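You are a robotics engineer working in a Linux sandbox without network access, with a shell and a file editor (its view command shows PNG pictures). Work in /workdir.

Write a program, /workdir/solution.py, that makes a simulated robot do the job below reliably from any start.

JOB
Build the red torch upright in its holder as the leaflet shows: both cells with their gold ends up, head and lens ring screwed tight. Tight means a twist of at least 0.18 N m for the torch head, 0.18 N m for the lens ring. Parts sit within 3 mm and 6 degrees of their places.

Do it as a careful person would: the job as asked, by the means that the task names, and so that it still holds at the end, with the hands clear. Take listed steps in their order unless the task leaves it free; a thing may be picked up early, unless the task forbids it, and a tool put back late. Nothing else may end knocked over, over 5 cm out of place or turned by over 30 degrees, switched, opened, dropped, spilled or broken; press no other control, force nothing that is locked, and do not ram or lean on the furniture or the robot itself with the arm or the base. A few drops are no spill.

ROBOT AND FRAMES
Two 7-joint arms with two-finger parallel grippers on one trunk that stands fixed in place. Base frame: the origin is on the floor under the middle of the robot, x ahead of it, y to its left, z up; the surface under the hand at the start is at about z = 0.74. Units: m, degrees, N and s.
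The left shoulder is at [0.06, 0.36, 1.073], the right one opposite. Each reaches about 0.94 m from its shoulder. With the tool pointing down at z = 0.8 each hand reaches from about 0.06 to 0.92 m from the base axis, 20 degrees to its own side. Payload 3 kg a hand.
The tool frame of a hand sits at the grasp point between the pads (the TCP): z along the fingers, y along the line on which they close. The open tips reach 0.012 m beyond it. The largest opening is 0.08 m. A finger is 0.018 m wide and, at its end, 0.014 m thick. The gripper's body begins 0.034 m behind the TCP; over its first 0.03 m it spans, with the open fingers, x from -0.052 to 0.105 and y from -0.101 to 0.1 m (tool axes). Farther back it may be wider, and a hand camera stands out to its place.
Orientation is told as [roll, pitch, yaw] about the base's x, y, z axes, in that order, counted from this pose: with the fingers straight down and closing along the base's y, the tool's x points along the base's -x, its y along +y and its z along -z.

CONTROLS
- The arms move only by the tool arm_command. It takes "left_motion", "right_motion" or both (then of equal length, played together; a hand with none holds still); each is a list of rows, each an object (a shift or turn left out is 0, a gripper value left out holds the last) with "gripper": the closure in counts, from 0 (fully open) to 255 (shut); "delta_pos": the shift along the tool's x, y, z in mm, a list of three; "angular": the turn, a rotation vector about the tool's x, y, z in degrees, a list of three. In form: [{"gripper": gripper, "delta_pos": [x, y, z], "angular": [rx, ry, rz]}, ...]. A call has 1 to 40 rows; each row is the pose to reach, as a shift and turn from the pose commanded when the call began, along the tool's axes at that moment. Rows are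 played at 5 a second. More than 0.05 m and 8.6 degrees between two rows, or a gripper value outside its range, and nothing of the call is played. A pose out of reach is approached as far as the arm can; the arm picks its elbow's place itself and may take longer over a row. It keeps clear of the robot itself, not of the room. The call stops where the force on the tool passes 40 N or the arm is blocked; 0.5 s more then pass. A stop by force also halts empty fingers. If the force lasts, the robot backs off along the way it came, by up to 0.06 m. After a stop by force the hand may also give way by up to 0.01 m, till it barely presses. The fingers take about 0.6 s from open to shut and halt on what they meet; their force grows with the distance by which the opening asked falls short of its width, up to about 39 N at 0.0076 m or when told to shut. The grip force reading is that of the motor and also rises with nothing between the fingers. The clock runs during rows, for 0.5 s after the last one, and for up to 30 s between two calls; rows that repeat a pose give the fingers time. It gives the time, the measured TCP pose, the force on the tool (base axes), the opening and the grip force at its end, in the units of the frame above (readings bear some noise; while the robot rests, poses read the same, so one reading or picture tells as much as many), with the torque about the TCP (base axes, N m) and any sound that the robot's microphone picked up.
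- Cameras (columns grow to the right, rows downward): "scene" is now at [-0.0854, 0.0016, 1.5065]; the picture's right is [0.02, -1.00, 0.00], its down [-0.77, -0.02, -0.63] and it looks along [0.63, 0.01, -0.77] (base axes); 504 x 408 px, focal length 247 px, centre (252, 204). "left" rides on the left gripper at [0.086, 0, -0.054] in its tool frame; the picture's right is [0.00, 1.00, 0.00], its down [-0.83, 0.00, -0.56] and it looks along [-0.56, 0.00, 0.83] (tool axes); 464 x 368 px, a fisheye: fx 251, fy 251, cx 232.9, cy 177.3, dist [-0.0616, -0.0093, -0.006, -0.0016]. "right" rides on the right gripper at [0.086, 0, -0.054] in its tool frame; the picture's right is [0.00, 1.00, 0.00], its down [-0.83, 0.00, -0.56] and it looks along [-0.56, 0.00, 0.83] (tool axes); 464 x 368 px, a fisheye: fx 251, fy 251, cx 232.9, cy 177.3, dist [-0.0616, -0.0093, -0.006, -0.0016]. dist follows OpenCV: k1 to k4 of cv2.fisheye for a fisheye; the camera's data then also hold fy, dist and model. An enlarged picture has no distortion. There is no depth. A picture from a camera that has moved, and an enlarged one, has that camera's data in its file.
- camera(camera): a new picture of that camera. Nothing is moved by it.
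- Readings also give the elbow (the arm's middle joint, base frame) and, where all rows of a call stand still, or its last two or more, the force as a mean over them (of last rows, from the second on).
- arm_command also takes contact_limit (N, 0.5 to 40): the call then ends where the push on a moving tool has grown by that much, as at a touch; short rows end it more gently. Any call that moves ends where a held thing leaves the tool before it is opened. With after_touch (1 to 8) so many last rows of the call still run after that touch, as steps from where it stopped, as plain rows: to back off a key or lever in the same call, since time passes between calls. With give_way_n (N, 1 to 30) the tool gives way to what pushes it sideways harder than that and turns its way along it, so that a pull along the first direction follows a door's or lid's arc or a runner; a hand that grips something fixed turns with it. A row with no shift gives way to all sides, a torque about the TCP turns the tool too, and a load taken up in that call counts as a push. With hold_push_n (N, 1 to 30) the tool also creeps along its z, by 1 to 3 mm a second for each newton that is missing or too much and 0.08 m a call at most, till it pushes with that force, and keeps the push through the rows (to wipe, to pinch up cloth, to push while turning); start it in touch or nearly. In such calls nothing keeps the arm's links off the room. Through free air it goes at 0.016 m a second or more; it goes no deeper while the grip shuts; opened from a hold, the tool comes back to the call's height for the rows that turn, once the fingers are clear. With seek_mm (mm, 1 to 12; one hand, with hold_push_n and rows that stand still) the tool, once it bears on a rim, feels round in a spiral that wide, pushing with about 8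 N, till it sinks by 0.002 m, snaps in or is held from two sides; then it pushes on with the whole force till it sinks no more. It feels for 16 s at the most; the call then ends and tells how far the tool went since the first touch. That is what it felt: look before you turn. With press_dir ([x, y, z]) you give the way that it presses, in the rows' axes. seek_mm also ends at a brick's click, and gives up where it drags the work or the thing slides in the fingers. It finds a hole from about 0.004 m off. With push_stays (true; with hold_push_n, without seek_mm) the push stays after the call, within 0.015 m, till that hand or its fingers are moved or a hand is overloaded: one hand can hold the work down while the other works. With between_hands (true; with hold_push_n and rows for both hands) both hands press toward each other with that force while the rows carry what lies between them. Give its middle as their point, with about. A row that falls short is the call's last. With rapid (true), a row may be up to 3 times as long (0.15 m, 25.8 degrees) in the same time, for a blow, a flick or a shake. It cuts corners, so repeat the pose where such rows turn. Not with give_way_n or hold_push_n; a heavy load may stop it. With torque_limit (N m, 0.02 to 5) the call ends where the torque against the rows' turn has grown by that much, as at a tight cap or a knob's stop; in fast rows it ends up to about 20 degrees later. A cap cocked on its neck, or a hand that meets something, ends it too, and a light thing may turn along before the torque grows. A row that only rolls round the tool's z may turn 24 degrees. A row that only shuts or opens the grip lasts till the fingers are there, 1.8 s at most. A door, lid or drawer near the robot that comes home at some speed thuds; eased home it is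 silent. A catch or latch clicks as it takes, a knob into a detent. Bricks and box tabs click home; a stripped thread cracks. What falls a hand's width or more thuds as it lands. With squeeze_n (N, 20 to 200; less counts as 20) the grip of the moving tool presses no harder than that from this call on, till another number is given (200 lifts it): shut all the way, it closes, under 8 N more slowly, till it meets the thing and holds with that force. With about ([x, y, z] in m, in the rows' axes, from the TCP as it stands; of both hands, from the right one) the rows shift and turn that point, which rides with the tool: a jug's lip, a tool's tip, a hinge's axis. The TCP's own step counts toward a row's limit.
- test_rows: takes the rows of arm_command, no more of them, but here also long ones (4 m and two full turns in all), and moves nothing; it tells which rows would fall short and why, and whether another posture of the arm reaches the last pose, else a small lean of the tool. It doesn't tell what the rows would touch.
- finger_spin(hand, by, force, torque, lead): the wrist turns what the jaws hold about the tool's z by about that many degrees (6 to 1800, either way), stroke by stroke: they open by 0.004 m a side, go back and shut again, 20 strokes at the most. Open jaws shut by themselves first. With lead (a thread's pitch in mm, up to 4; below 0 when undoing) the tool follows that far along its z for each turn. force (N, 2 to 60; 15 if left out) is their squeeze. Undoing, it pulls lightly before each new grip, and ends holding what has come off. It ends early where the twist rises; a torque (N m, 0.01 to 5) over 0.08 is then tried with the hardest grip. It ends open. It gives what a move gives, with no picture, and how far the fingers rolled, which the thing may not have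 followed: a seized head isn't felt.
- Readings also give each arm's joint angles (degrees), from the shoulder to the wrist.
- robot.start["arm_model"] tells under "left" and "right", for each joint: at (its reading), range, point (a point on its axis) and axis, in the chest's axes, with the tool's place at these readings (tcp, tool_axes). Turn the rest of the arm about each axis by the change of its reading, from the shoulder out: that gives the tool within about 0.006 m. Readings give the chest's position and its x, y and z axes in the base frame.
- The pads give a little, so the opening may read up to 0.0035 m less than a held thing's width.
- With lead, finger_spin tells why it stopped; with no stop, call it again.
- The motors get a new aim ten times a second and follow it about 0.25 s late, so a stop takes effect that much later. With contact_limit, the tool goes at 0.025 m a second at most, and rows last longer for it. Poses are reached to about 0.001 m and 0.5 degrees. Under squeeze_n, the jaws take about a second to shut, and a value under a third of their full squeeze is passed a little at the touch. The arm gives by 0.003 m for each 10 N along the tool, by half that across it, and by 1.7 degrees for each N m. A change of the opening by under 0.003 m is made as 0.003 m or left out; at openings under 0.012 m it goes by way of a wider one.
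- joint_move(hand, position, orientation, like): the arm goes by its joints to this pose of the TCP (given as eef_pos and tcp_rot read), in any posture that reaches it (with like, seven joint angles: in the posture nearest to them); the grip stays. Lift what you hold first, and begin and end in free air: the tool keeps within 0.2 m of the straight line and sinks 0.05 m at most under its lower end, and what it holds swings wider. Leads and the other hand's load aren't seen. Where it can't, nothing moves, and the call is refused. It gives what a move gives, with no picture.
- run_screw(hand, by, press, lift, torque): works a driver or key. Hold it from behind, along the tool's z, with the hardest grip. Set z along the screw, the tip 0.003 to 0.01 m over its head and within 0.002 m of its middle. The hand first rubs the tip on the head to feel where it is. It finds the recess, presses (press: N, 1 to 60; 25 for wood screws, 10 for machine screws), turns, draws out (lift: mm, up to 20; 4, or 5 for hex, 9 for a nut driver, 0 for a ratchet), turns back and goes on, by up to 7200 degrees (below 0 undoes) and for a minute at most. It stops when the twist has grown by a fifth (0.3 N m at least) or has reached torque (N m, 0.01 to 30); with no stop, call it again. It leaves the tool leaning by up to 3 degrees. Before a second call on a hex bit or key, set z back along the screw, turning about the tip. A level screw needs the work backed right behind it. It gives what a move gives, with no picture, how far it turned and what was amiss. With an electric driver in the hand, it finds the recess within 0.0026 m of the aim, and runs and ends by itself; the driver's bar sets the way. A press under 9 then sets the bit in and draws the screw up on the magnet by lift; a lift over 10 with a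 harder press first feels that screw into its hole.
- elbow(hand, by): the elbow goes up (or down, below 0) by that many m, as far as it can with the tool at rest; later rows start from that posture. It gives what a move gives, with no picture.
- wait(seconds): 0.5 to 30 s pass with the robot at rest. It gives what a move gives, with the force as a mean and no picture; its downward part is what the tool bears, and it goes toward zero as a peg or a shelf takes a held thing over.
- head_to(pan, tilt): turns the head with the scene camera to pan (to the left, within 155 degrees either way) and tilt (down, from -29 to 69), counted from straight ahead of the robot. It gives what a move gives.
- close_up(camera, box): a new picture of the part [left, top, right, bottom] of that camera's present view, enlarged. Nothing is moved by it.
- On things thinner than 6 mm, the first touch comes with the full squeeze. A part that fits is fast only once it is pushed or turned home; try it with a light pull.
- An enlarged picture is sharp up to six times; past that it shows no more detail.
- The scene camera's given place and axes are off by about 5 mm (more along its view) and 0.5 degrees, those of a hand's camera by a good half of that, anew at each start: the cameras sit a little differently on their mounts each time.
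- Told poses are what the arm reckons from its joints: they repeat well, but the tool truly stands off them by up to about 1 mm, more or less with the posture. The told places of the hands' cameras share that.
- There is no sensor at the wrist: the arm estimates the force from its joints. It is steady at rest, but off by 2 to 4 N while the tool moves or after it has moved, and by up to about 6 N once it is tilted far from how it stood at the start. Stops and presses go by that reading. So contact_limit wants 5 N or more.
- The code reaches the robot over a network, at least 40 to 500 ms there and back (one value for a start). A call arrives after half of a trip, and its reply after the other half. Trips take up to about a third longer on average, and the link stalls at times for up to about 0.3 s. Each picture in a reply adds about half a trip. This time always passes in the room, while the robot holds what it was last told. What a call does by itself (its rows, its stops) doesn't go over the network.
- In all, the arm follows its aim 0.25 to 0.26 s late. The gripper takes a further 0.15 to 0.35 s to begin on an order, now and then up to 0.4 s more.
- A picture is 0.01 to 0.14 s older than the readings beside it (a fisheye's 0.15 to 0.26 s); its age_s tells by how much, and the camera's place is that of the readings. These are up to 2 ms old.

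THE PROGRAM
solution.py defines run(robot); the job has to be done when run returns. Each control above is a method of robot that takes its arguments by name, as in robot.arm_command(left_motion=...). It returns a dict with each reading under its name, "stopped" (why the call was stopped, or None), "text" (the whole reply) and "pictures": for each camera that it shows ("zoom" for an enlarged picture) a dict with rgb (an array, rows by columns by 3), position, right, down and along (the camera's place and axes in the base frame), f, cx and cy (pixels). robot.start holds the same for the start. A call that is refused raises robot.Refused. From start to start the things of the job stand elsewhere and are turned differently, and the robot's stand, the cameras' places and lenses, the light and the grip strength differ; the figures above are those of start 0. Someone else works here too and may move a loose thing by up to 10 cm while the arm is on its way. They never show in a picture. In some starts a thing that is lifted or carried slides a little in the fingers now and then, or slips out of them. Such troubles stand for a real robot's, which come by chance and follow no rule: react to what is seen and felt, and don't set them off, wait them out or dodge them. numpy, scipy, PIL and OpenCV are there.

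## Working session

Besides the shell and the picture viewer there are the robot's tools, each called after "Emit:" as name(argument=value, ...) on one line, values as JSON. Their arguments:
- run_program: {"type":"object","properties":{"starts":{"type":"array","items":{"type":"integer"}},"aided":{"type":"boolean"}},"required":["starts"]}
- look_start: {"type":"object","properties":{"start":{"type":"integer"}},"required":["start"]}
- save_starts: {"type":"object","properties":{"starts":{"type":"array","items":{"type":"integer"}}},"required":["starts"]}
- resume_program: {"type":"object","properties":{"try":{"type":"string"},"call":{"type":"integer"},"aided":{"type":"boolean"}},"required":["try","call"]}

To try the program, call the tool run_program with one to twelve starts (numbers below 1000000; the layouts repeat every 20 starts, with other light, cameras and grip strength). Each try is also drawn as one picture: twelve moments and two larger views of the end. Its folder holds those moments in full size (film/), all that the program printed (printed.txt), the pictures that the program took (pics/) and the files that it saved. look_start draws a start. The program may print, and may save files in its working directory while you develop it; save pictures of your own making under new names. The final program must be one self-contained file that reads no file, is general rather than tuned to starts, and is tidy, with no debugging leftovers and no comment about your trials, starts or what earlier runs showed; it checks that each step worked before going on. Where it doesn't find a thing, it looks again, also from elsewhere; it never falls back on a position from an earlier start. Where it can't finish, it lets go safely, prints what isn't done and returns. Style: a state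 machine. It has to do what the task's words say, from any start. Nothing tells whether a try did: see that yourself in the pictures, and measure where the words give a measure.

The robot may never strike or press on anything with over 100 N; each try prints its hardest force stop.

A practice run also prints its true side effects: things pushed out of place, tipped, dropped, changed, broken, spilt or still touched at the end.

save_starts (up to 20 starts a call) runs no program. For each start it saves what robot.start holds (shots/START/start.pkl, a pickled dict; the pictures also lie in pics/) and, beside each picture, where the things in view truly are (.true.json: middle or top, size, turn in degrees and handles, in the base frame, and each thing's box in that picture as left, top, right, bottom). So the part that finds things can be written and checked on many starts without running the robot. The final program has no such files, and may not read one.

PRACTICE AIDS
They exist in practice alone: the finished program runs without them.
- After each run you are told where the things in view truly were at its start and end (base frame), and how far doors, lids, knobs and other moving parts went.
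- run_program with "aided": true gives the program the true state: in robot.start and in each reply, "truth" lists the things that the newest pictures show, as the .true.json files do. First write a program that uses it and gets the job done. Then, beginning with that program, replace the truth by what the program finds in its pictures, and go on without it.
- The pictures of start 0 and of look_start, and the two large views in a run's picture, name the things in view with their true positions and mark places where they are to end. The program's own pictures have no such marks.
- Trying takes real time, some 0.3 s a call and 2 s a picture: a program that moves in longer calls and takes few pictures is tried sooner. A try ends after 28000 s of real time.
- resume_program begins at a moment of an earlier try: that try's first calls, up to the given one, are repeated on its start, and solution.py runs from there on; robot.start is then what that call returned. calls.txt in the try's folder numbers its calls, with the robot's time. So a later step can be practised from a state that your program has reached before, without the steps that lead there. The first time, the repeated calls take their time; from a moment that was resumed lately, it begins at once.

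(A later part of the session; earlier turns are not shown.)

```bash
cd /workdir && wc -l src/*.py && cat src/a_model.py
```

```text
  338 src/a_model.py
  342 src/b_vision.py
  191 src/c_arm.py
  139 src/d_room.py
  557 src/e_job.py
 1567 total
"""Builds the red torch upright in its holder, as a state machine.

Lengths are in metres and angles in degrees, in the robot's base frame, unless a name says otherwise.
"""
import re
from dataclasses import dataclass, field
from enum import Enum, auto
from functools import lru_cache
from itertools import islice, product

import cv2
import numpy as np
from scipy.spatial.transform import Rotation

MM = 0.001
AHEAD, LEFT, UP = np.eye(3)
TABLE_Z = 0.74


# ---------------------------------------------------------------------------------------------
# Geometry
# ---------------------------------------------------------------------------------------------

def unit(v):
    return v / (np.linalg.norm(v, axis=-1, keepdims=True) + 1e-12)


def square_to(v, axis):
    """The direction of that part of v which is square to a unit axis."""
    return unit(v - v @ axis * axis)


def turn(rotvec):
    """Rotation matrix of a rotation vector in radians."""
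    return cv2.Rodrigues(np.asarray(rotvec, float))[0]


def about_z(degrees):
    return turn(np.radians(degrees) * UP)


def wrap(angle, period=360.0):
    return (angle + period / 2) % period - period / 2


def bearing(v):
    return np.degrees(np.arctan2(v[1], v[0]))


def score(item):
    """The key of pairs that begin with a rating."""
    return item[0]


@dataclass
class Pose:
    """A rigid frame. For a part: the middle of its underside, with z along its axis."""
    at: np.ndarray
    axes: np.ndarray = field(default_factory=lambda: np.eye(3))

    @property
    def axis(self):
        return self.axes[:, 2]

    def __call__(self, points):
        return np.asarray(points) @ self.axes.T + self.at

    def __mul__(self, other):
        return Pose(self(other.at), self.axes @ other.axes)

    def inverse(self):
        return Pose(-self.at @ self.axes, self.axes.T)

    @property
    def lean(self):
        """The angle of its axis from upright, in whole degrees."""
        return int(round(np.degrees(np.arccos(np.clip(self.axis[2], -1, 1)))))

    def along(self, height):
        return self.at + height * self.axis


def least_squares(residuals, x, scale, sigma, steps=3):
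    """Robust Gauss-Newton fit; sigma is the spread of a prior that draws x toward zero."""
    x = np.array(x, float)
    for _ in range(steps):
        r = residuals(x)
        jacobian = np.array([(residuals(x + 1e-6 * e) - r) / 1e-6 for e in np.eye(len(x))]).T
        weighted = jacobian / ((1 + (r / scale) ** 2) ** 2 * scale ** 2)[:, None]
        x -= np.linalg.solve(weighted.T @ jacobian + np.diag(sigma ** -2.0), weighted.T @ r + x / sigma ** 2)
    return x


# ---------------------------------------------------------------------------------------------
# The things of the job
# ---------------------------------------------------------------------------------------------

TABLE, RED, GOLD, BLUE, BLACK, LIGHT, CHROME, MIRROR = range(8)
NOTHING = -1


class Shape:
    """A turned part. Its profile lists (radius mm, height mm, colour up to the next point)."""

    def __init__(self, name, profile, waist=0, heel=None, surround=5 * MM, dim_within=2 * MM):
        self.name = name
        self.waist = waist * MM                 # the height on it at which it is taken when it lies
        self.heel = (heel or waist) * MM        # the same when it stands on its head
        self.surround = surround                # how far out from its outline the table shows
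        self.dim_within = dim_within            # edges within this radius are too faint to be of use
        self.points = np.array([p[:2] for p in profile], float) * MM
        self.colours = np.array([p[2] for p in profile[:-1]])
        self.radius, self.height = self.points.max(axis=0)
        leans = np.radians(np.arange(181))
        self.rise = ((self.points - [0, self.height / 2]) @ [np.sin(leans), -np.cos(leans)]).max(axis=0)
        self.rests = sorted({self.settles(lean) for lean in range(181)})

    def settles(self, lean):
        """The lean from upright at which it comes to rest from a given one; rise is its middle's height."""
        lower = min((lean, max(lean - 1, 0), min(lean + 1, 180)), key=self.rise.__getitem__)
        return lean if lower == lean else self.settles(lower)

    @lru_cache(maxsize=None)
    def width(self, height):
        return 2 * (1 - self.cast(AHEAD + height * UP, -AHEAD[None])[0][0])

    def resting(self, spot, lean, heading=0.0):
        """Its pose with the middle above a spot of the table, leaning toward a heading."""
        axes = about_z(heading) @ turn(np.radians(lean) * LEFT)
        return Pose(np.r_[spot[:2], TABLE_Z + self.rise[lean]] - self.height / 2 * axes[:, 2], axes)

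    def settled(self, pose):
        """The pose in which it comes to rest when it is let go on the table."""
        lean, heading = pose.lean, bearing(pose.axis)
        rest = self.settles(lean)
        roll = np.radians(self.rise[lean:rest].sum() - self.rise[rest:lean].sum())
        return self.resting(pose.along(self.height / 2) + roll * about_z(heading) @ AHEAD, rest, heading)

    @lru_cache(maxsize=None)
    def hull(self):
        """Points on the outside, for outlines and clearances."""
        a = np.linspace(0, 2 * np.pi, 16, endpoint=False)
        return np.vstack([np.c_[r * np.cos(a), r * np.sin(a), 0 * a + z] for r, z in self.points])

    def cast(self, origins, rays):
        """Distance and colour of what each ray meets first, in the part's own frame."""
        (r0, z0), (r1, z1) = self.points[:-1].T, self.points[1:].T
        o, d = np.broadcast_arrays(origins, rays)
        oz, dz = o[:, 2:], d[:, 2:]
        oo, od, dd = ((u[:, :2] * v[:, :2]).sum(1)[:, None] for u, v in ((o, o), (o, d), (d, d)))
        flat = np.abs(z1 - z0) < 1e-6
        slope = (r1 - r0) / np.where(flat, 1, z1 - z0)
        base, gain = r0 + slope * (oz - z0), slope * dz
        a, b, c = dd - gain ** 2, od - base * gain, oo - base ** 2
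        with np.errstate(all='ignore'):
            t = (z0 - oz) / dz
            r = np.sqrt(oo + 2 * od * t + dd * t * t)
            best = np.where(flat & ((r - r0) * (r - r1) <= 0), t, np.inf)
            for sign in (-1, 1):
                t = (-b + sign * np.sqrt(b * b - a * c)) / a
                z = oz + t * dz
                best = np.where(~flat & ((z - z0) * (z - z1) <= 0) & (t < best), t, best)
        distance = best.min(1)
        return distance, np.where(np.isfinite(distance), self.colours[best.argmin(1)], NOTHING)

    @lru_cache(maxsize=None)
    def template(self, slant):
        """Surface points, their colours and surrounding points, seen from +x at that angle to the axis."""
        s, c = np.sin(np.radians(slant)), np.cos(np.radians(slant))
        toward, across, side = np.array([s, 0, c]), np.array([c, 0, -s]), np.array([0.0, 1, 0])
        step = self.radius / 14
        half = np.hypot(self.radius, self.height / 2) + self.surround + 2 * step
        u, v = np.meshgrid(*[np.arange(-int(half / step), int(half / step) + 1) * step] * 2)
        plane = self.height / 2 * UP + u.reshape(-1, 1) * across + v.reshape(-1, 1) * side
        distance, colour = self.cast(plane + toward, -toward)
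        outside = (colour == NOTHING).reshape(u.shape).astype(np.uint8)
        away = cv2.distanceTransform(outside, cv2.DIST_L2, 5).ravel() * step
        pick = np.random.default_rng(0).permutation
        on = pick(np.flatnonzero((colour != NOTHING) & (colour != MIRROR)))[:110]
        around = pick(np.flatnonzero(np.abs(away - self.surround) < step * 0.7))[:40]
        return plane[on] + toward * (1 - distance[on, None]), colour[on], plane[around]

    def edges(self, eye, dim_too=False):
        """The colour borders and outlines that show from eye."""
        points, tangents = [], []
        for r, z in self.points[self.points[:, 0] > (2 * MM if dim_too else self.dim_within)]:
            a = np.linspace(0, 2 * np.pi, int(r * 3600), endpoint=False)
            points.append(np.c_[r * np.cos(a), r * np.sin(a), np.full(len(a), z)])
            tangents.append(np.c_[-np.sin(a), np.cos(a), 0 * a])
        for (r0, z0), (r1, z1) in zip(self.points[:-1], self.points[1:]):
            if abs(z1 - z0) < 3 * MM:
                continue
            cosine = (r0 + (r1 - r0) / (z1 - z0) * (eye[2] - z0)) / (np.hypot(*eye[:2]) + 1e-9)
            for sign in (-1, 1) if abs(cosine) < 1 else ():
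                a = np.arctan2(eye[1], eye[0]) + sign * np.arccos(cosine)
                ends = [[r * np.cos(a), r * np.sin(a), z] for r, z in ((r0, z0), (r1, z1))]
                line, tangent = along_line(*ends, 2 * MM)
                points.append(line)
                tangents.append(tangent)
        points, tangents = np.vstack(points), np.vstack(tangents)
        normals = unit(np.cross(points - eye, tangents))
        reach = np.linalg.norm(points - eye, axis=1)
        near = [self.cast(eye, unit(points + s * 0.03 * MM * normals - eye)) for s in (-1, 1)]
        wide = [self.cast(eye, unit(points + s * 0.4 * MM * normals - eye))[1] for s in (-1, 1)]
        slack = 1.5 * MM / np.maximum(np.linalg.norm(np.cross(unit(points - eye), tangents), axis=1), 0.1)
        keep = (np.abs(np.minimum(near[0][0], near[1][0]) - reach) < slack) & (near[0][1] != near[1][1])
        keep &= (near[0][1] == wide[0]) & (near[1][1] == wide[1])
        sides = np.c_[wide[0], wide[1]]
        sides[sides == MIRROR] = NOTHING
        keep &= sides.max(1) != NOTHING
        return Edges(points, tangents, sides)[keep]


@dataclass
class Edges:
    """Points on edges; sides holds the colours before and after each, along (line of sight x tangent)."""
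    points: np.ndarray
    tangents: np.ndarray
    sides: np.ndarray

    def __getitem__(self, which):
        return Edges(self.points[which], self.tangents[which], self.sides[which])

    def __add__(self, other):
        return Edges(*(np.vstack(pair) for pair in zip(vars(self).values(), vars(other).values())))


class Barrel(Shape):
    """A turned part on a hexagonal foot. Two flats of the foot face along x."""

    def edges(self, eye, dim_too=False):
        turned = super().edges(eye, dim_too)
        turned = turned[(turned.points[:, 2] > 27 * MM) | (turned.sides.min(1) != NOTHING)]
        flats = [about_z(a)[:, 0] for a in range(0, 360, 60)]
        low, high = 1 * MM * UP, 25 * MM * UP
        lines = []
        for flat, following in zip(flats, flats[1:] + flats[:1]):
            facing = eye @ flat > FOOT_APOTHEM
            first, last = (FOOT_APOTHEM / np.cos(np.pi / 6) * about_z(a) @ flat for a in (-30, 30))
            for start, end, other in ((first + low, last + low, eye[2] < 0), (first + high, last + high, eye[2] > 0),
                                      (last + low, last + high, eye @ following > FOOT_APOTHEM)):
                if facing != other:
                    lines.append(along_line(start, end, 1 * MM))
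        points, tangents = (np.vstack(part) for part in zip(*lines))
        outward = (np.cross(points - eye, tangents) * (points - (low + high) / 2)).sum(1) > 0
        foot = Edges(points, tangents, np.where(outward[:, None], [BLACK, NOTHING], [NOTHING, BLACK]))
        return turned + foot[~np.isin(self.cast(eye, unit(points - eye))[1], (RED, LIGHT))]


def along_line(start, end, spacing):
    """Evenly spaced points between two ends, and the line's direction at each."""
    start, end = np.array(start, float), np.array(end, float)
    count = max(1, int(np.linalg.norm(end - start) / spacing))
    share = np.arange(1, count + 1)[:, None] / (count + 1)
    return start + share * (end - start), np.tile(unit(end - start), (count, 1))


FOOT_APOTHEM = 17.5 * MM
BARREL = Barrel('barrel', [(0, 0, BLACK), (18.3, 0, BLACK), (18.3, 26, BLACK), (16.4, 26, RED), (16.4, 126, RED),
                           (15.9, 126, MIRROR), (15.9, 135.3, LIGHT), (15.2, 136, LIGHT), (14.3, 136, LIGHT),
                           (13.6, 135.3, BLACK), (13.6, 28, BLACK), (0, 28, None)], waist=105, heel=13)
CELL = Shape('cell', [(0, 0, BLUE), (12.9, 0, BLUE), (13, 34, GOLD), (13, 47.5, GOLD),
                      (12, 48.5, GOLD), (10.5, 48.7, LIGHT), (3, 48.7, LIGHT), (3, 50, LIGHT), (0, 50, None)],
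             waist=40, heel=9)
LAMP = Shape('lamp insert', [(0, 0, GOLD), (12, 0, GOLD), (13, 1, GOLD), (13, 7, GOLD), (15.3, 7, GOLD),
                             (15.3, 16.3, GOLD), (14.5, 17, GOLD), (9, 17, LIGHT), (9, 18, LIGHT), (2.5, 18, MIRROR),
                             (2.5, 20, MIRROR), (0, 20, None)], waist=12)
HEAD = Shape('head', [(13, 20, RED), (16.5, 20, RED), (16.5, 0, RED), (19.2, 0, RED), (19.2, 20, RED), (25, 33, RED),
                      (25, 44, RED), (24, 44, MIRROR), (24, 50.3, LIGHT), (23.3, 51, LIGHT), (22.2, 51, LIGHT),
                      (21.4, 50.2, RED), (21.4, 33, RED), (13, 22, RED), (13, 20, None)], waist=39, heel=9)
CUP = Shape('mirror cup', [(5.5, 0, LIGHT), (9, 0, CHROME), (20.7, 19, CHROME), (20.7, 28, CHROME), (23.5, 28, CHROME),
                           (23.5, 36, LIGHT), (21, 36, LIGHT), (19.5, 19, LIGHT), (5.5, 1, LIGHT), (5.5, 0, None)],
            waist=32, dim_within=6 * MM)
RING = Shape('lens ring', [(24.7, 0, BLACK), (27.6, 0, BLACK), (27.6, 18, BLACK), (21, 18, BLACK), (21, 15, BLACK),
                           (24.7, 15, BLACK), (24.7, 0, None)], waist=9, dim_within=25 * MM)
HOLDER = Shape('holder', [(42, 0, BLUE), (42, 10, BLUE), (26.5, 10, LIGHT), (26.5, 34, LIGHT), (18.8, 34, MIRROR),
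                          (18.8, 10, MIRROR), (0, 10, None)], surround=30 * MM)


@dataclass(eq=False)
class Thing:
    shape: Shape
    pose: Pose

    @property
    def middle(self):
        return self.pose.along(self.shape.height / 2)

    @property
    def hull(self):
        return self.pose(self.shape.hull())

    @property
    def upright(self):
        return self.pose.lean < 25

    @property
    def lying(self):
        return 25 <= self.pose.lean < 150

    def overlaps(self, other):
        def core(thing):
            half = max(thing.shape.height / 2 - thing.shape.radius, 0)
            return (thing.middle + np.linspace(-half, half, 7)[:, None] * thing.pose.axis)[:, :2]

        apart = np.linalg.norm(core(self)[:, None] - core(other), axis=-1).min()
        return apart < 0.7 * (self.shape.radius + other.shape.radius)


@dataclass
class Step:
    """One step of the leaflet. Heights in the torch are those of the part's underside, above the table."""
    shape: Shape
    grip: float                 # the grasp point's height on the part
    mouth: float                # where it meets what has been built so far
    seat: float                 # where it comes to rest
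    thread: float = 0.0         # how far screwing takes it on from there
    shows_from: float = -1.0    # the height on the part from which it stays in sight

    @property
    def home(self):
        return self.seat - self.thread

    @property
    def sunk(self):
        """Whether it goes into the mouth, where the fingers can't follow."""
        return not self.thread and self.shape is not BARREL


STEPS = [Step(BARREL, grip=0.122, mouth=0.034, seat=0.010, shows_from=0.1),
         Step(CELL, grip=0.043, mouth=0.146, seat=0.038),
         Step(CELL, grip=0.043, mouth=0.146, seat=0.088),
         Step(LAMP, grip=0.019, mouth=0.146, seat=0.139, shows_from=0.006),
         Step(HEAD, grip=0.041, mouth=0.159, seat=0.1405, thread=0.0045, shows_from=0.03),
         Step(CUP, grip=0.036, mouth=0.187, seat=0.159, shows_from=0.03),
         Step(RING, grip=0.016, mouth=0.195, seat=0.1845, thread=0.0045)]
PITCH_MM = 1.5
TIGHT_TWIST = 0.3
```

```bash
cd /workdir && cat src/b_vision.py
```

```text
# ---------------------------------------------------------------------------------------------
# Seeing
# ---------------------------------------------------------------------------------------------

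TABLE_TINT = np.array([0.88, 1.0, 0.86])
CELL_SIZE = 4 * MM
GRID = np.stack(np.meshgrid(np.arange(0.2, 1.1, CELL_SIZE), np.arange(-0.7, 0.85, CELL_SIZE), [TABLE_Z],
                            indexing='ij'), axis=-1)[:, :, 0]
WORK_AREA = GRID[25:190, 50:310].reshape(-1, 3)


def ramp(x, zero, one):
    return np.clip((x - zero) / (one - zero), 0, 1)


def colour_shares(image):
    """How well each pixel of a balanced image fits each of the named colours, from 0 to 1."""
    logs = np.log(image + 0.08)
    a, b, value = logs[..., 0] - logs[..., 1], logs[..., 2] - logs[..., 1], image.max(axis=-1)
    table = ramp(np.hypot(a + 0.12, b + 0.14), 0.13, 0.07) * ramp(value, 0.4, 0.55) * ramp(value, 1.55, 1.35)
    red = ramp(a, 0.15, 0.5) * ramp(b, -0.5, -0.3)
    gold = ramp(b, -0.25, -0.5) * ramp(a, -0.15, -0.05) * ramp(a, 0.5, 0.35)
    blue = ramp(b - a, 0.12, 0.3)
    black = ramp(value, 0.55, 0.38) * (1 - blue)
    light = np.maximum(ramp(a, -0.1, -0.04) * ramp(value, 0.6, 0.9), ramp(value, 1.2, 1.4)) * (1 - red) * (1 - gold)
    return np.dstack([table, red, gold, blue, black, light, 0.3 + 0.7 * light]).astype(np.float32)


def edge_cues(image):
    """For each of the named colours, a measure that rises across an edge into that colour."""
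    cues = colour_shares(image)
    cues[..., LIGHT] = 2 * image.min(axis=-1)
    cues[..., BLACK] = -np.log(image.max(axis=-1) + 0.05)
    cues[..., CHROME] = 2 * cues[..., BLACK]
    return cues


class View:
    """A picture with its camera. mount is the camera's shift and turn from where the robot says it is."""

    def __init__(self, picture, mount=np.zeros(6)):
        u, _, vt = np.linalg.svd(np.c_[picture['right'], picture['down'], picture['along']])
        self.told = Pose(np.array(picture['position'], float), u @ vt)
        self.focal = np.array([picture['f'], picture.get('fy') or picture['f']])
        self.middle = np.array([picture['cx'], picture['cy']]) - 0.5
        self.lens = picture['dist'] if picture.get('model') == 'fisheye' else None
        self.image = cv2.GaussianBlur(picture['rgb'].astype(np.float32), (0, 0), 0.8)
        self.size = np.array(self.image.shape[1::-1])
        self.hidden = np.zeros(self.image.shape[:2], np.uint8)
        self.remount(mount)

    def remount(self, mount):
        self.camera = self.told * Pose(mount[:3], turn(mount[3:]))
        self.eye = self.camera.at

    def balance(self, table_colour):
        self.image *= (TABLE_TINT / table_colour).astype(np.float32)
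        self.shares, self.cues = colour_shares(self.image), edge_cues(self.image)

    def table_colour(self):
        pixels = self.project(GRID[50:140, 100:260].reshape(-1, 3))
        return np.median(self.sample(self.image, pixels[self.shows(pixels)]), axis=0)

    def bare_table(self):
        """Mask of the open table."""
        _, labels, stats, _ = cv2.connectedComponentsWithStats((self.shares[..., TABLE] > 0.5).astype(np.uint8))
        return (labels > 0) & (stats[labels, cv2.CC_STAT_AREA] > 1500)

    def blue_cast(self):
        """How much bluer than usual the table shows at each pixel, and the mask of where it shows."""
        table = cv2.erode((self.shares[..., TABLE] > 0.5).astype(np.float32), np.ones((3, 3)))
        cast = np.log(self.image + 0.08) @ np.float32([-0.4, -0.6, 1])
        usual = cv2.GaussianBlur(cast * table, (0, 0), 20) / (cv2.GaussianBlur(table, (0, 0), 20) + 1e-6)
        return np.clip(cast - usual, -0.05, 0.05), table

    def project(self, points):
        d = (points - self.eye) @ self.camera.axes
        if self.lens is None:
            return self.middle + self.focal * d[..., :2] / np.maximum(d[..., 2:], MM)
        r = np.linalg.norm(d[..., :2], axis=-1, keepdims=True) + 1e-12
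        angle = np.minimum(np.arctan2(r, d[..., 2:]), 1.3)
        angle = angle * np.polyval([*self.lens[::-1], 1], angle ** 2)
        return self.middle + self.focal * angle * d[..., :2] / r

    def sample(self, layer, pixels):
        column, row = np.moveaxis(np.clip(np.rint(pixels), 0, self.size - 1).astype(int), -1, 0)
        return layer[row, column]

    def shows(self, pixels):
        inside = ((pixels > 1) & (pixels < self.size - 2)).all(axis=-1)
        if self.lens is not None:
            inside &= np.linalg.norm(pixels - self.middle, axis=-1) < 0.92 * self.focal[0]
        return inside & (self.sample(self.hidden, pixels) == 0)

    def outline(self, points, grow=0):
        """Mask of the pixels that the convex hull of the points covers."""
        mask = np.zeros_like(self.hidden)
        hull = cv2.convexHull(np.clip(np.rint(self.project(points)), -5000, 5000).astype(np.int32))
        cv2.fillConvexPoly(mask, hull, 1)
        return cv2.polylines(mask, [hull], True, 1, 2 * grow + 1)

    def lacks(self, thing):
        """Whether the picture shows bare table where the thing was."""
        rays = unit(thing.middle + box(*[(-1, 1)] * 3, 0.34) * thing.shape.radius - self.eye)
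        colours = thing.shape.cast(thing.pose.inverse()(self.eye), rays @ thing.pose.axes)[1]
        pixels = self.project(self.eye + rays[(colours != NOTHING) & (colours < CHROME)])
        pixels = pixels[self.shows(pixels)]
        return len(pixels) > 20 and self.sample(self.shares, pixels)[:, TABLE].mean() > 0.75

    def match(self, shape, middles, axes, on_table=True):
        """How well the shape fits the picture at each middle and axis (0 to 1), and how much of it is in view."""
        toward = unit(self.eye - middles)
        cosine = (toward * axes).sum(1)
        slants = (np.rint(np.degrees(np.arccos(np.clip(cosine, -1, 1))) / 6) * 6).astype(int)
        first = unit(toward - cosine[:, None] * axes + 1e-9)
        frames = np.stack([first, np.cross(axes, first), axes], axis=1)
        fit, seen = np.zeros((2, len(middles)))
        for slant in np.unique(slants):
            which = slants == slant
            on, colours, around = shape.template(slant)
            pixels = self.project((np.vstack([on, around]) - shape.height / 2 * UP) @ frames[which]
                                  + middles[which, None])
            shown = self.shows(pixels)
            shares = self.sample(self.shares, pixels) * shown[..., None]
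            body, rim = np.arange(len(on)), np.arange(len(on), pixels.shape[1])
            parts = [(body[colours == c], c) for c in np.unique(colours)]
            weights = np.array([shown[:, points].sum(1) for points, _ in parts])
            means = np.array([shares[:, points, c].sum(1) for points, c in parts]) / np.maximum(weights, 1)
            inside = np.exp((np.sqrt(weights) * np.log(0.03 + means)).sum(0) / np.maximum(np.sqrt(weights).sum(0), 1))
            clear = (shares[:, rim, TABLE].sum(1) + 1) / (shown[:, rim].sum(1) + 2)
            fit[which], seen[which] = inside * (clear if on_table else 1), shown.mean(1)
        return fit, seen


def match(views, shape, middles, axes):
    """The fit of a shape over all views that show most of it; 0 where none does."""
    fits, seen = np.moveaxis([view.match(shape, middles, axes) for view in views], 1, 0)
    weights = ramp(seen, 0.5, 0.9)
    mean = (fits * weights).sum(0) / np.maximum(weights.sum(0), 1)
    return (mean + (fits * weights).max(0)) / 2


def search(views, shape, spots, leans=(0,), headings=range(0, 360, 30)):
    """The best places of a shape among the spots, at each of the leans; the best first."""
    found = []
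    for lean in leans:
        middles = spots + shape.rise[lean] * UP
        busy = np.zeros(len(spots), bool)
        for view in views:
            wall = middles + 0.8 * shape.radius * unit((view.eye - middles) * [1, 1, 0])
            for pixels in (view.project(middles), view.project(wall)):
                busy |= view.shows(pixels) & (view.sample(view.shares, pixels)[:, TABLE] < 0.5)
        middles, turns = middles[busy], headings if lean % 180 else [0]
        fits = np.array([match(views, shape, middles, np.tile(shape.resting(UP, lean, heading).axis, (len(middles), 1)))
                         for heading in turns])
        while fits.size and fits.max() > 0.15:
            heading, best = np.unravel_index(fits.argmax(), fits.shape)
            found.append((fits.max(), shape.resting(middles[best], lean, turns[heading])))
            fits[:, np.linalg.norm(middles - middles[best], axis=1) < 25 * MM] = 0
    return sorted(found, key=score, reverse=True)


def likeness(sides, rise):
    """How well the rise of the cues across each edge point suits the colours that belong at its sides."""
    known, rows = sides != NOTHING, np.arange(len(sides))
    into = [sign * rise[:, rows, sides[:, i]] for i, sign in enumerate((-1, 1))]
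    return sum(known[:, i] * ramp(np.where(sides[:, i] == CHROME, np.abs(into[i]), into[i]), 0.05, 0.4)
               for i in range(2)) / known.sum(1)


def best_shifts(view, edges, pose, shifts, count=1):
    """The shifted poses, well apart, at which the edges find the most of the right contrast; with that contrast."""
    points = pose(edges.points)
    across = 0.8 * MM * unit(np.cross(points - view.eye, edges.tangents @ pose.axes.T))
    before, after = (view.project(points + s * across + shifts[:, None]) for s in (-1, 1))
    rise = view.sample(view.cues, after) - view.sample(view.cues, before)
    contrast = (likeness(edges.sides, rise) * view.shows(after)).mean(1)
    best = []
    for _ in range(count):
        shift = shifts[contrast.argmax()]
        best.append((contrast.max(), Pose(pose.at + shift, pose.axes)))
        contrast[np.linalg.norm(shifts - shift, axis=1) < 3.5 * MM] = 0
    return best


def plane(first, second, reach, spacing=MM):
    """A square lattice of shifts along two directions."""
    steps = np.arange(-round(reach / spacing), round(reach / spacing) + 1) * spacing
    return (steps[:, None, None] * first + steps[:, None] * second).reshape(-1, 3)


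def find_edges(view, edges, pose, reach):
    """Looks up to reach pixels across each edge point; gives the pixels, the normals and which were found."""
    points, tangents = pose(edges.points), edges.tangents @ pose.axes.T
    pixels = view.project(points)
    normals = unit(view.project(points + 0.1 * MM * unit(np.cross(points - view.eye, tangents))) - pixels)
    offsets = np.arange(-np.ceil(reach) - 3, np.ceil(reach) + 3.1, 0.5)
    line = (pixels + offsets[:, None, None] * normals).astype(np.float32)
    colours = cv2.remap(view.image, line[..., 0], line[..., 1], cv2.INTER_LINEAR, borderMode=cv2.BORDER_REPLICATE)
    cues = edge_cues(colours)
    likely = likeness(edges.sides, cues[10:] - cues[:-10])
    slope = np.linalg.norm(colours[6:-2] - colours[2:-6], axis=-1)
    before, here, after = slope[:-2], slope[1:-1], slope[2:]
    offsets = offsets[5:-5]
    merit = (here >= before) & (here > after) & (here > 0.06) & (likely > 0.3)
    merit = merit * likely * np.sqrt(here) * np.exp(-0.5 * (offsets[:, None] / reach) ** 2)
    best = merit.argmax(0), np.arange(len(points))
    bend = np.minimum(before[best] - 2 * here[best] + after[best], -1e-6)
    offset = offsets[best[0]] + 0.5 * np.clip(0.5 * (before[best] - after[best]) / bend, -1, 1)
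    return pixels + offset[:, None] * normals, normals, (merit[best] > 0) & view.shows(pixels)


def fit_pose(view, edges_from, pose, frame, sigma, reaches=(1.5, 0.8, 0.5)):
    """Moves a pose onto the edges in the picture, by shifts and turns in frame with the given spreads.

    Gives the share of its edge points in view that then lie on an edge, and the new pose.
    """
    start = frame.inverse() * pose
    per_mm = view.focal[0] * MM / np.linalg.norm(pose.at - view.eye)

    def moved(x):
        return frame * Pose(x[:3], turn(x[3:])) * start

    def misses(x):
        return ((view.project(moved(x)(edges.points)) - pixels) * normals).sum(1)[found]

    x = np.zeros(6)
    for reach in reaches:
        edges = edges_from(moved(x).inverse()(view.eye))
        pixels, normals, found = find_edges(view, edges, moved(x), max(reach * per_mm, 2))
        x = least_squares(misses, x, max(0.4 * reach * per_mm, 1), sigma)
    in_view = view.shows(view.project(moved(x)(edges.points))).sum()
    return (np.abs(misses(x)) < max(0.5 * per_mm, 1.2)).sum() / max(in_view, 50), moved(x)


def fit_on_table(view, shape, pose, reach):
    """Fits a part that rests on the table within reach of the pose, at about the same lean."""
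    edges = shape.edges(pose.inverse()(view.eye))
    starts = [start for _, start in best_shifts(view, edges, pose, plane(AHEAD, LEFT, reach), 2)]
    sigma, reaches = np.array([3 * MM, 3 * MM, 0.01 * MM, 1e-4, 1e-4, 1e-4]), (1.5, 0.8, 0.5)
    if 3 < pose.lean < 177:
        sigma[2:], reaches = (MM, 0.04, 0.04, 0.2), (3.0, 2.0) + reaches
    elif shape is BARREL:
        sigma[2:], reaches = (MM, 0.01, 0.01, 0.2), (3.0,) + reaches
        starts = [starts[0] * Pose(np.zeros(3), about_z(a)) for a in range(0, 60, 15)]
    return max((fit_pose(view, shape.edges, start, Pose(start.along(shape.height / 2)), sigma, reaches)
                for start in starts), key=score)


def identify(view, thing):
    """Fits a part near its place in whichever of its rests suits the close picture best; its own wins a tie."""
    shape, guesses = thing.shape, []
    shifts = plane(AHEAD, LEFT, shape.height / 8 + 12 * MM, 1.5 * MM)
    for lean in shape.rests:
        poses = [shape.resting(thing.middle, lean, bearing(thing.pose.axis) + heading)
                 for heading in range(0, 360, 10 if lean % 180 else 360)]
        tries = [best_shifts(view, shape.edges(pose.inverse()(view.eye)), pose, shifts)[0] for pose in poses]
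        guesses += sorted(tries, key=score, reverse=True)[:3] + tries[:1] * (len(tries) > 1)

    def rating(fit):
        share, pose = fit
        colours = match([view], shape, pose.along(shape.height / 2)[None], pose.axis[None])[0]
        contrast = best_shifts(view, shape.edges(pose.inverse()(view.eye), True), pose, np.zeros((1, 3)))[0][0]
        return colours * contrast * share ** 0.5 * (1.1 if pose.axis @ thing.pose.axis > 0.8 else 1)

    return max((fit_on_table(view, shape, pose, 2 * MM) for _, pose in guesses), key=rating)


def fit_in_hand(view, shape, held):
    """Fits a part between the pads, where it can slide in their plane; the pose is in the tool's frame."""
    tool, pose = view.tool, view.tool * held
    sigma = np.array([4 * MM, 0.7 * MM, 4 * MM, 0.005, 0.1, 0.002])
    shifts = plane(tool.axes[:, 0], tool.axis, 12 * MM)
    _, slid = best_shifts(view, shape.edges(pose.inverse()(view.eye)), pose, shifts)[0]
    share, pose = max((fit_pose(view, shape.edges, start, tool, sigma) for start in (pose, slid)), key=score)
    return share, tool.inverse() * pose


def fit_in_torch(view, step, pose):
    """Fits a part that is near its place in the torch, by those of its edges that lie above the mouth."""
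    def edges_from(eye):
        edges = step.shape.edges(eye)
        return edges[edges.points[:, 2] > step.shows_from]

    top = Pose(pose.along(step.shape.height))
    sigma = np.array([2 * MM, 2 * MM, 3 * MM, 0.03, 0.03, 1e-4])
    edges = edges_from(pose.inverse()(view.eye))
    starts = [best_shifts(view, edges, Pose(pose.at + rise * UP), plane(AHEAD, LEFT, 4 * MM))[0]
              for rise in np.arange(0, 13 * MM, 2 * MM)]
    return max((fit_pose(view, edges_from, start, top, sigma) for start in (pose, max(starts, key=score)[1])),
               key=score)


def holder_edges(eye):
    """The top faces of the holder's six walls and its two bolts. Two of the walls face along x."""
    inner, top, lip, outer, half = 17.8 * MM, 34 * MM, 32 * MM, 26.1 * MM, 11.6 * MM
    wall = [([outer, -half, top], [outer, half, top]), ([inner, 0.577 * inner, lip], [inner, -0.577 * inner, lip]),
            ([outer, half, top], [21 * MM, half, top]), ([21 * MM, -half, top], [outer, -half, top])]
    lines = [along_line(about_z(a) @ start, about_z(a) @ end, 1.5 * MM) for a in range(0, 360, 60)
             for start, end in wall]
    a = np.linspace(0, 2 * np.pi, 20, endpoint=False)
    for y in (-57 * MM, 57 * MM):
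        lines.append((np.c_[4.6 * MM * np.cos(a), y + 4.6 * MM * np.sin(a), 0 * a + 6 * MM],
                      np.c_[-np.sin(a), np.cos(a), 0 * a]))
    points, tangents = (np.vstack(part) for part in zip(*lines))
    return Edges(points, tangents, np.tile([LIGHT, NOTHING], (len(points), 1)))


def fit_holder(view, guess, yaws=range(-90, 90, 6)):
    edges, shifts = holder_edges(None), plane(AHEAD, LEFT, 14 * MM)
    _, pose = max((best_shifts(view, edges, Pose(guess.at, about_z(yaw)), shifts)[0] for yaw in yaws), key=score)
    return fit_pose(view, holder_edges, pose, pose, np.array([5 * MM] * 3 + [0.01, 0.01, 0.1]))


def calibrate(views, guess):
    """The camera's mount and the holder's pose from several views of the holder, and how well they agree."""
    edges, sightings = holder_edges(None), []
    for view in views:
        share, pose = fit_holder(view, guess, bearing(guess.axes[:, 0]) + np.array([-3, 0, 3]))
        if share > 0.45:
            sightings.append((view, *find_edges(view, edges, pose, 2.5)))
            guess = Pose(np.r_[pose.at[:2], TABLE_Z], about_z(bearing(pose.axes[:, 0])))
    if len(sightings) < 3:
        return None

    def holder(x):
        return guess * Pose(x[6:9], turn(x[9] * UP))

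    def misses(x):
        result = []
        for view, pixels, normals, found in sightings:
            view.remount(x[:6])
            result.append(((view.project(holder(x)(edges.points)) - pixels) * normals).sum(1)[found])
        return np.concatenate(result)

    x = np.zeros(10)
    sigma = np.array([2 * MM] * 3 + [0.004] * 3 + [0.02, 0.02, 0.1 * MM, 0.1])
    for scale in (60, 15, 5, 2, 1):
        x = least_squares(misses, x, scale, sigma)
    return x[:6], holder(x), np.median(np.abs(misses(x)))
```

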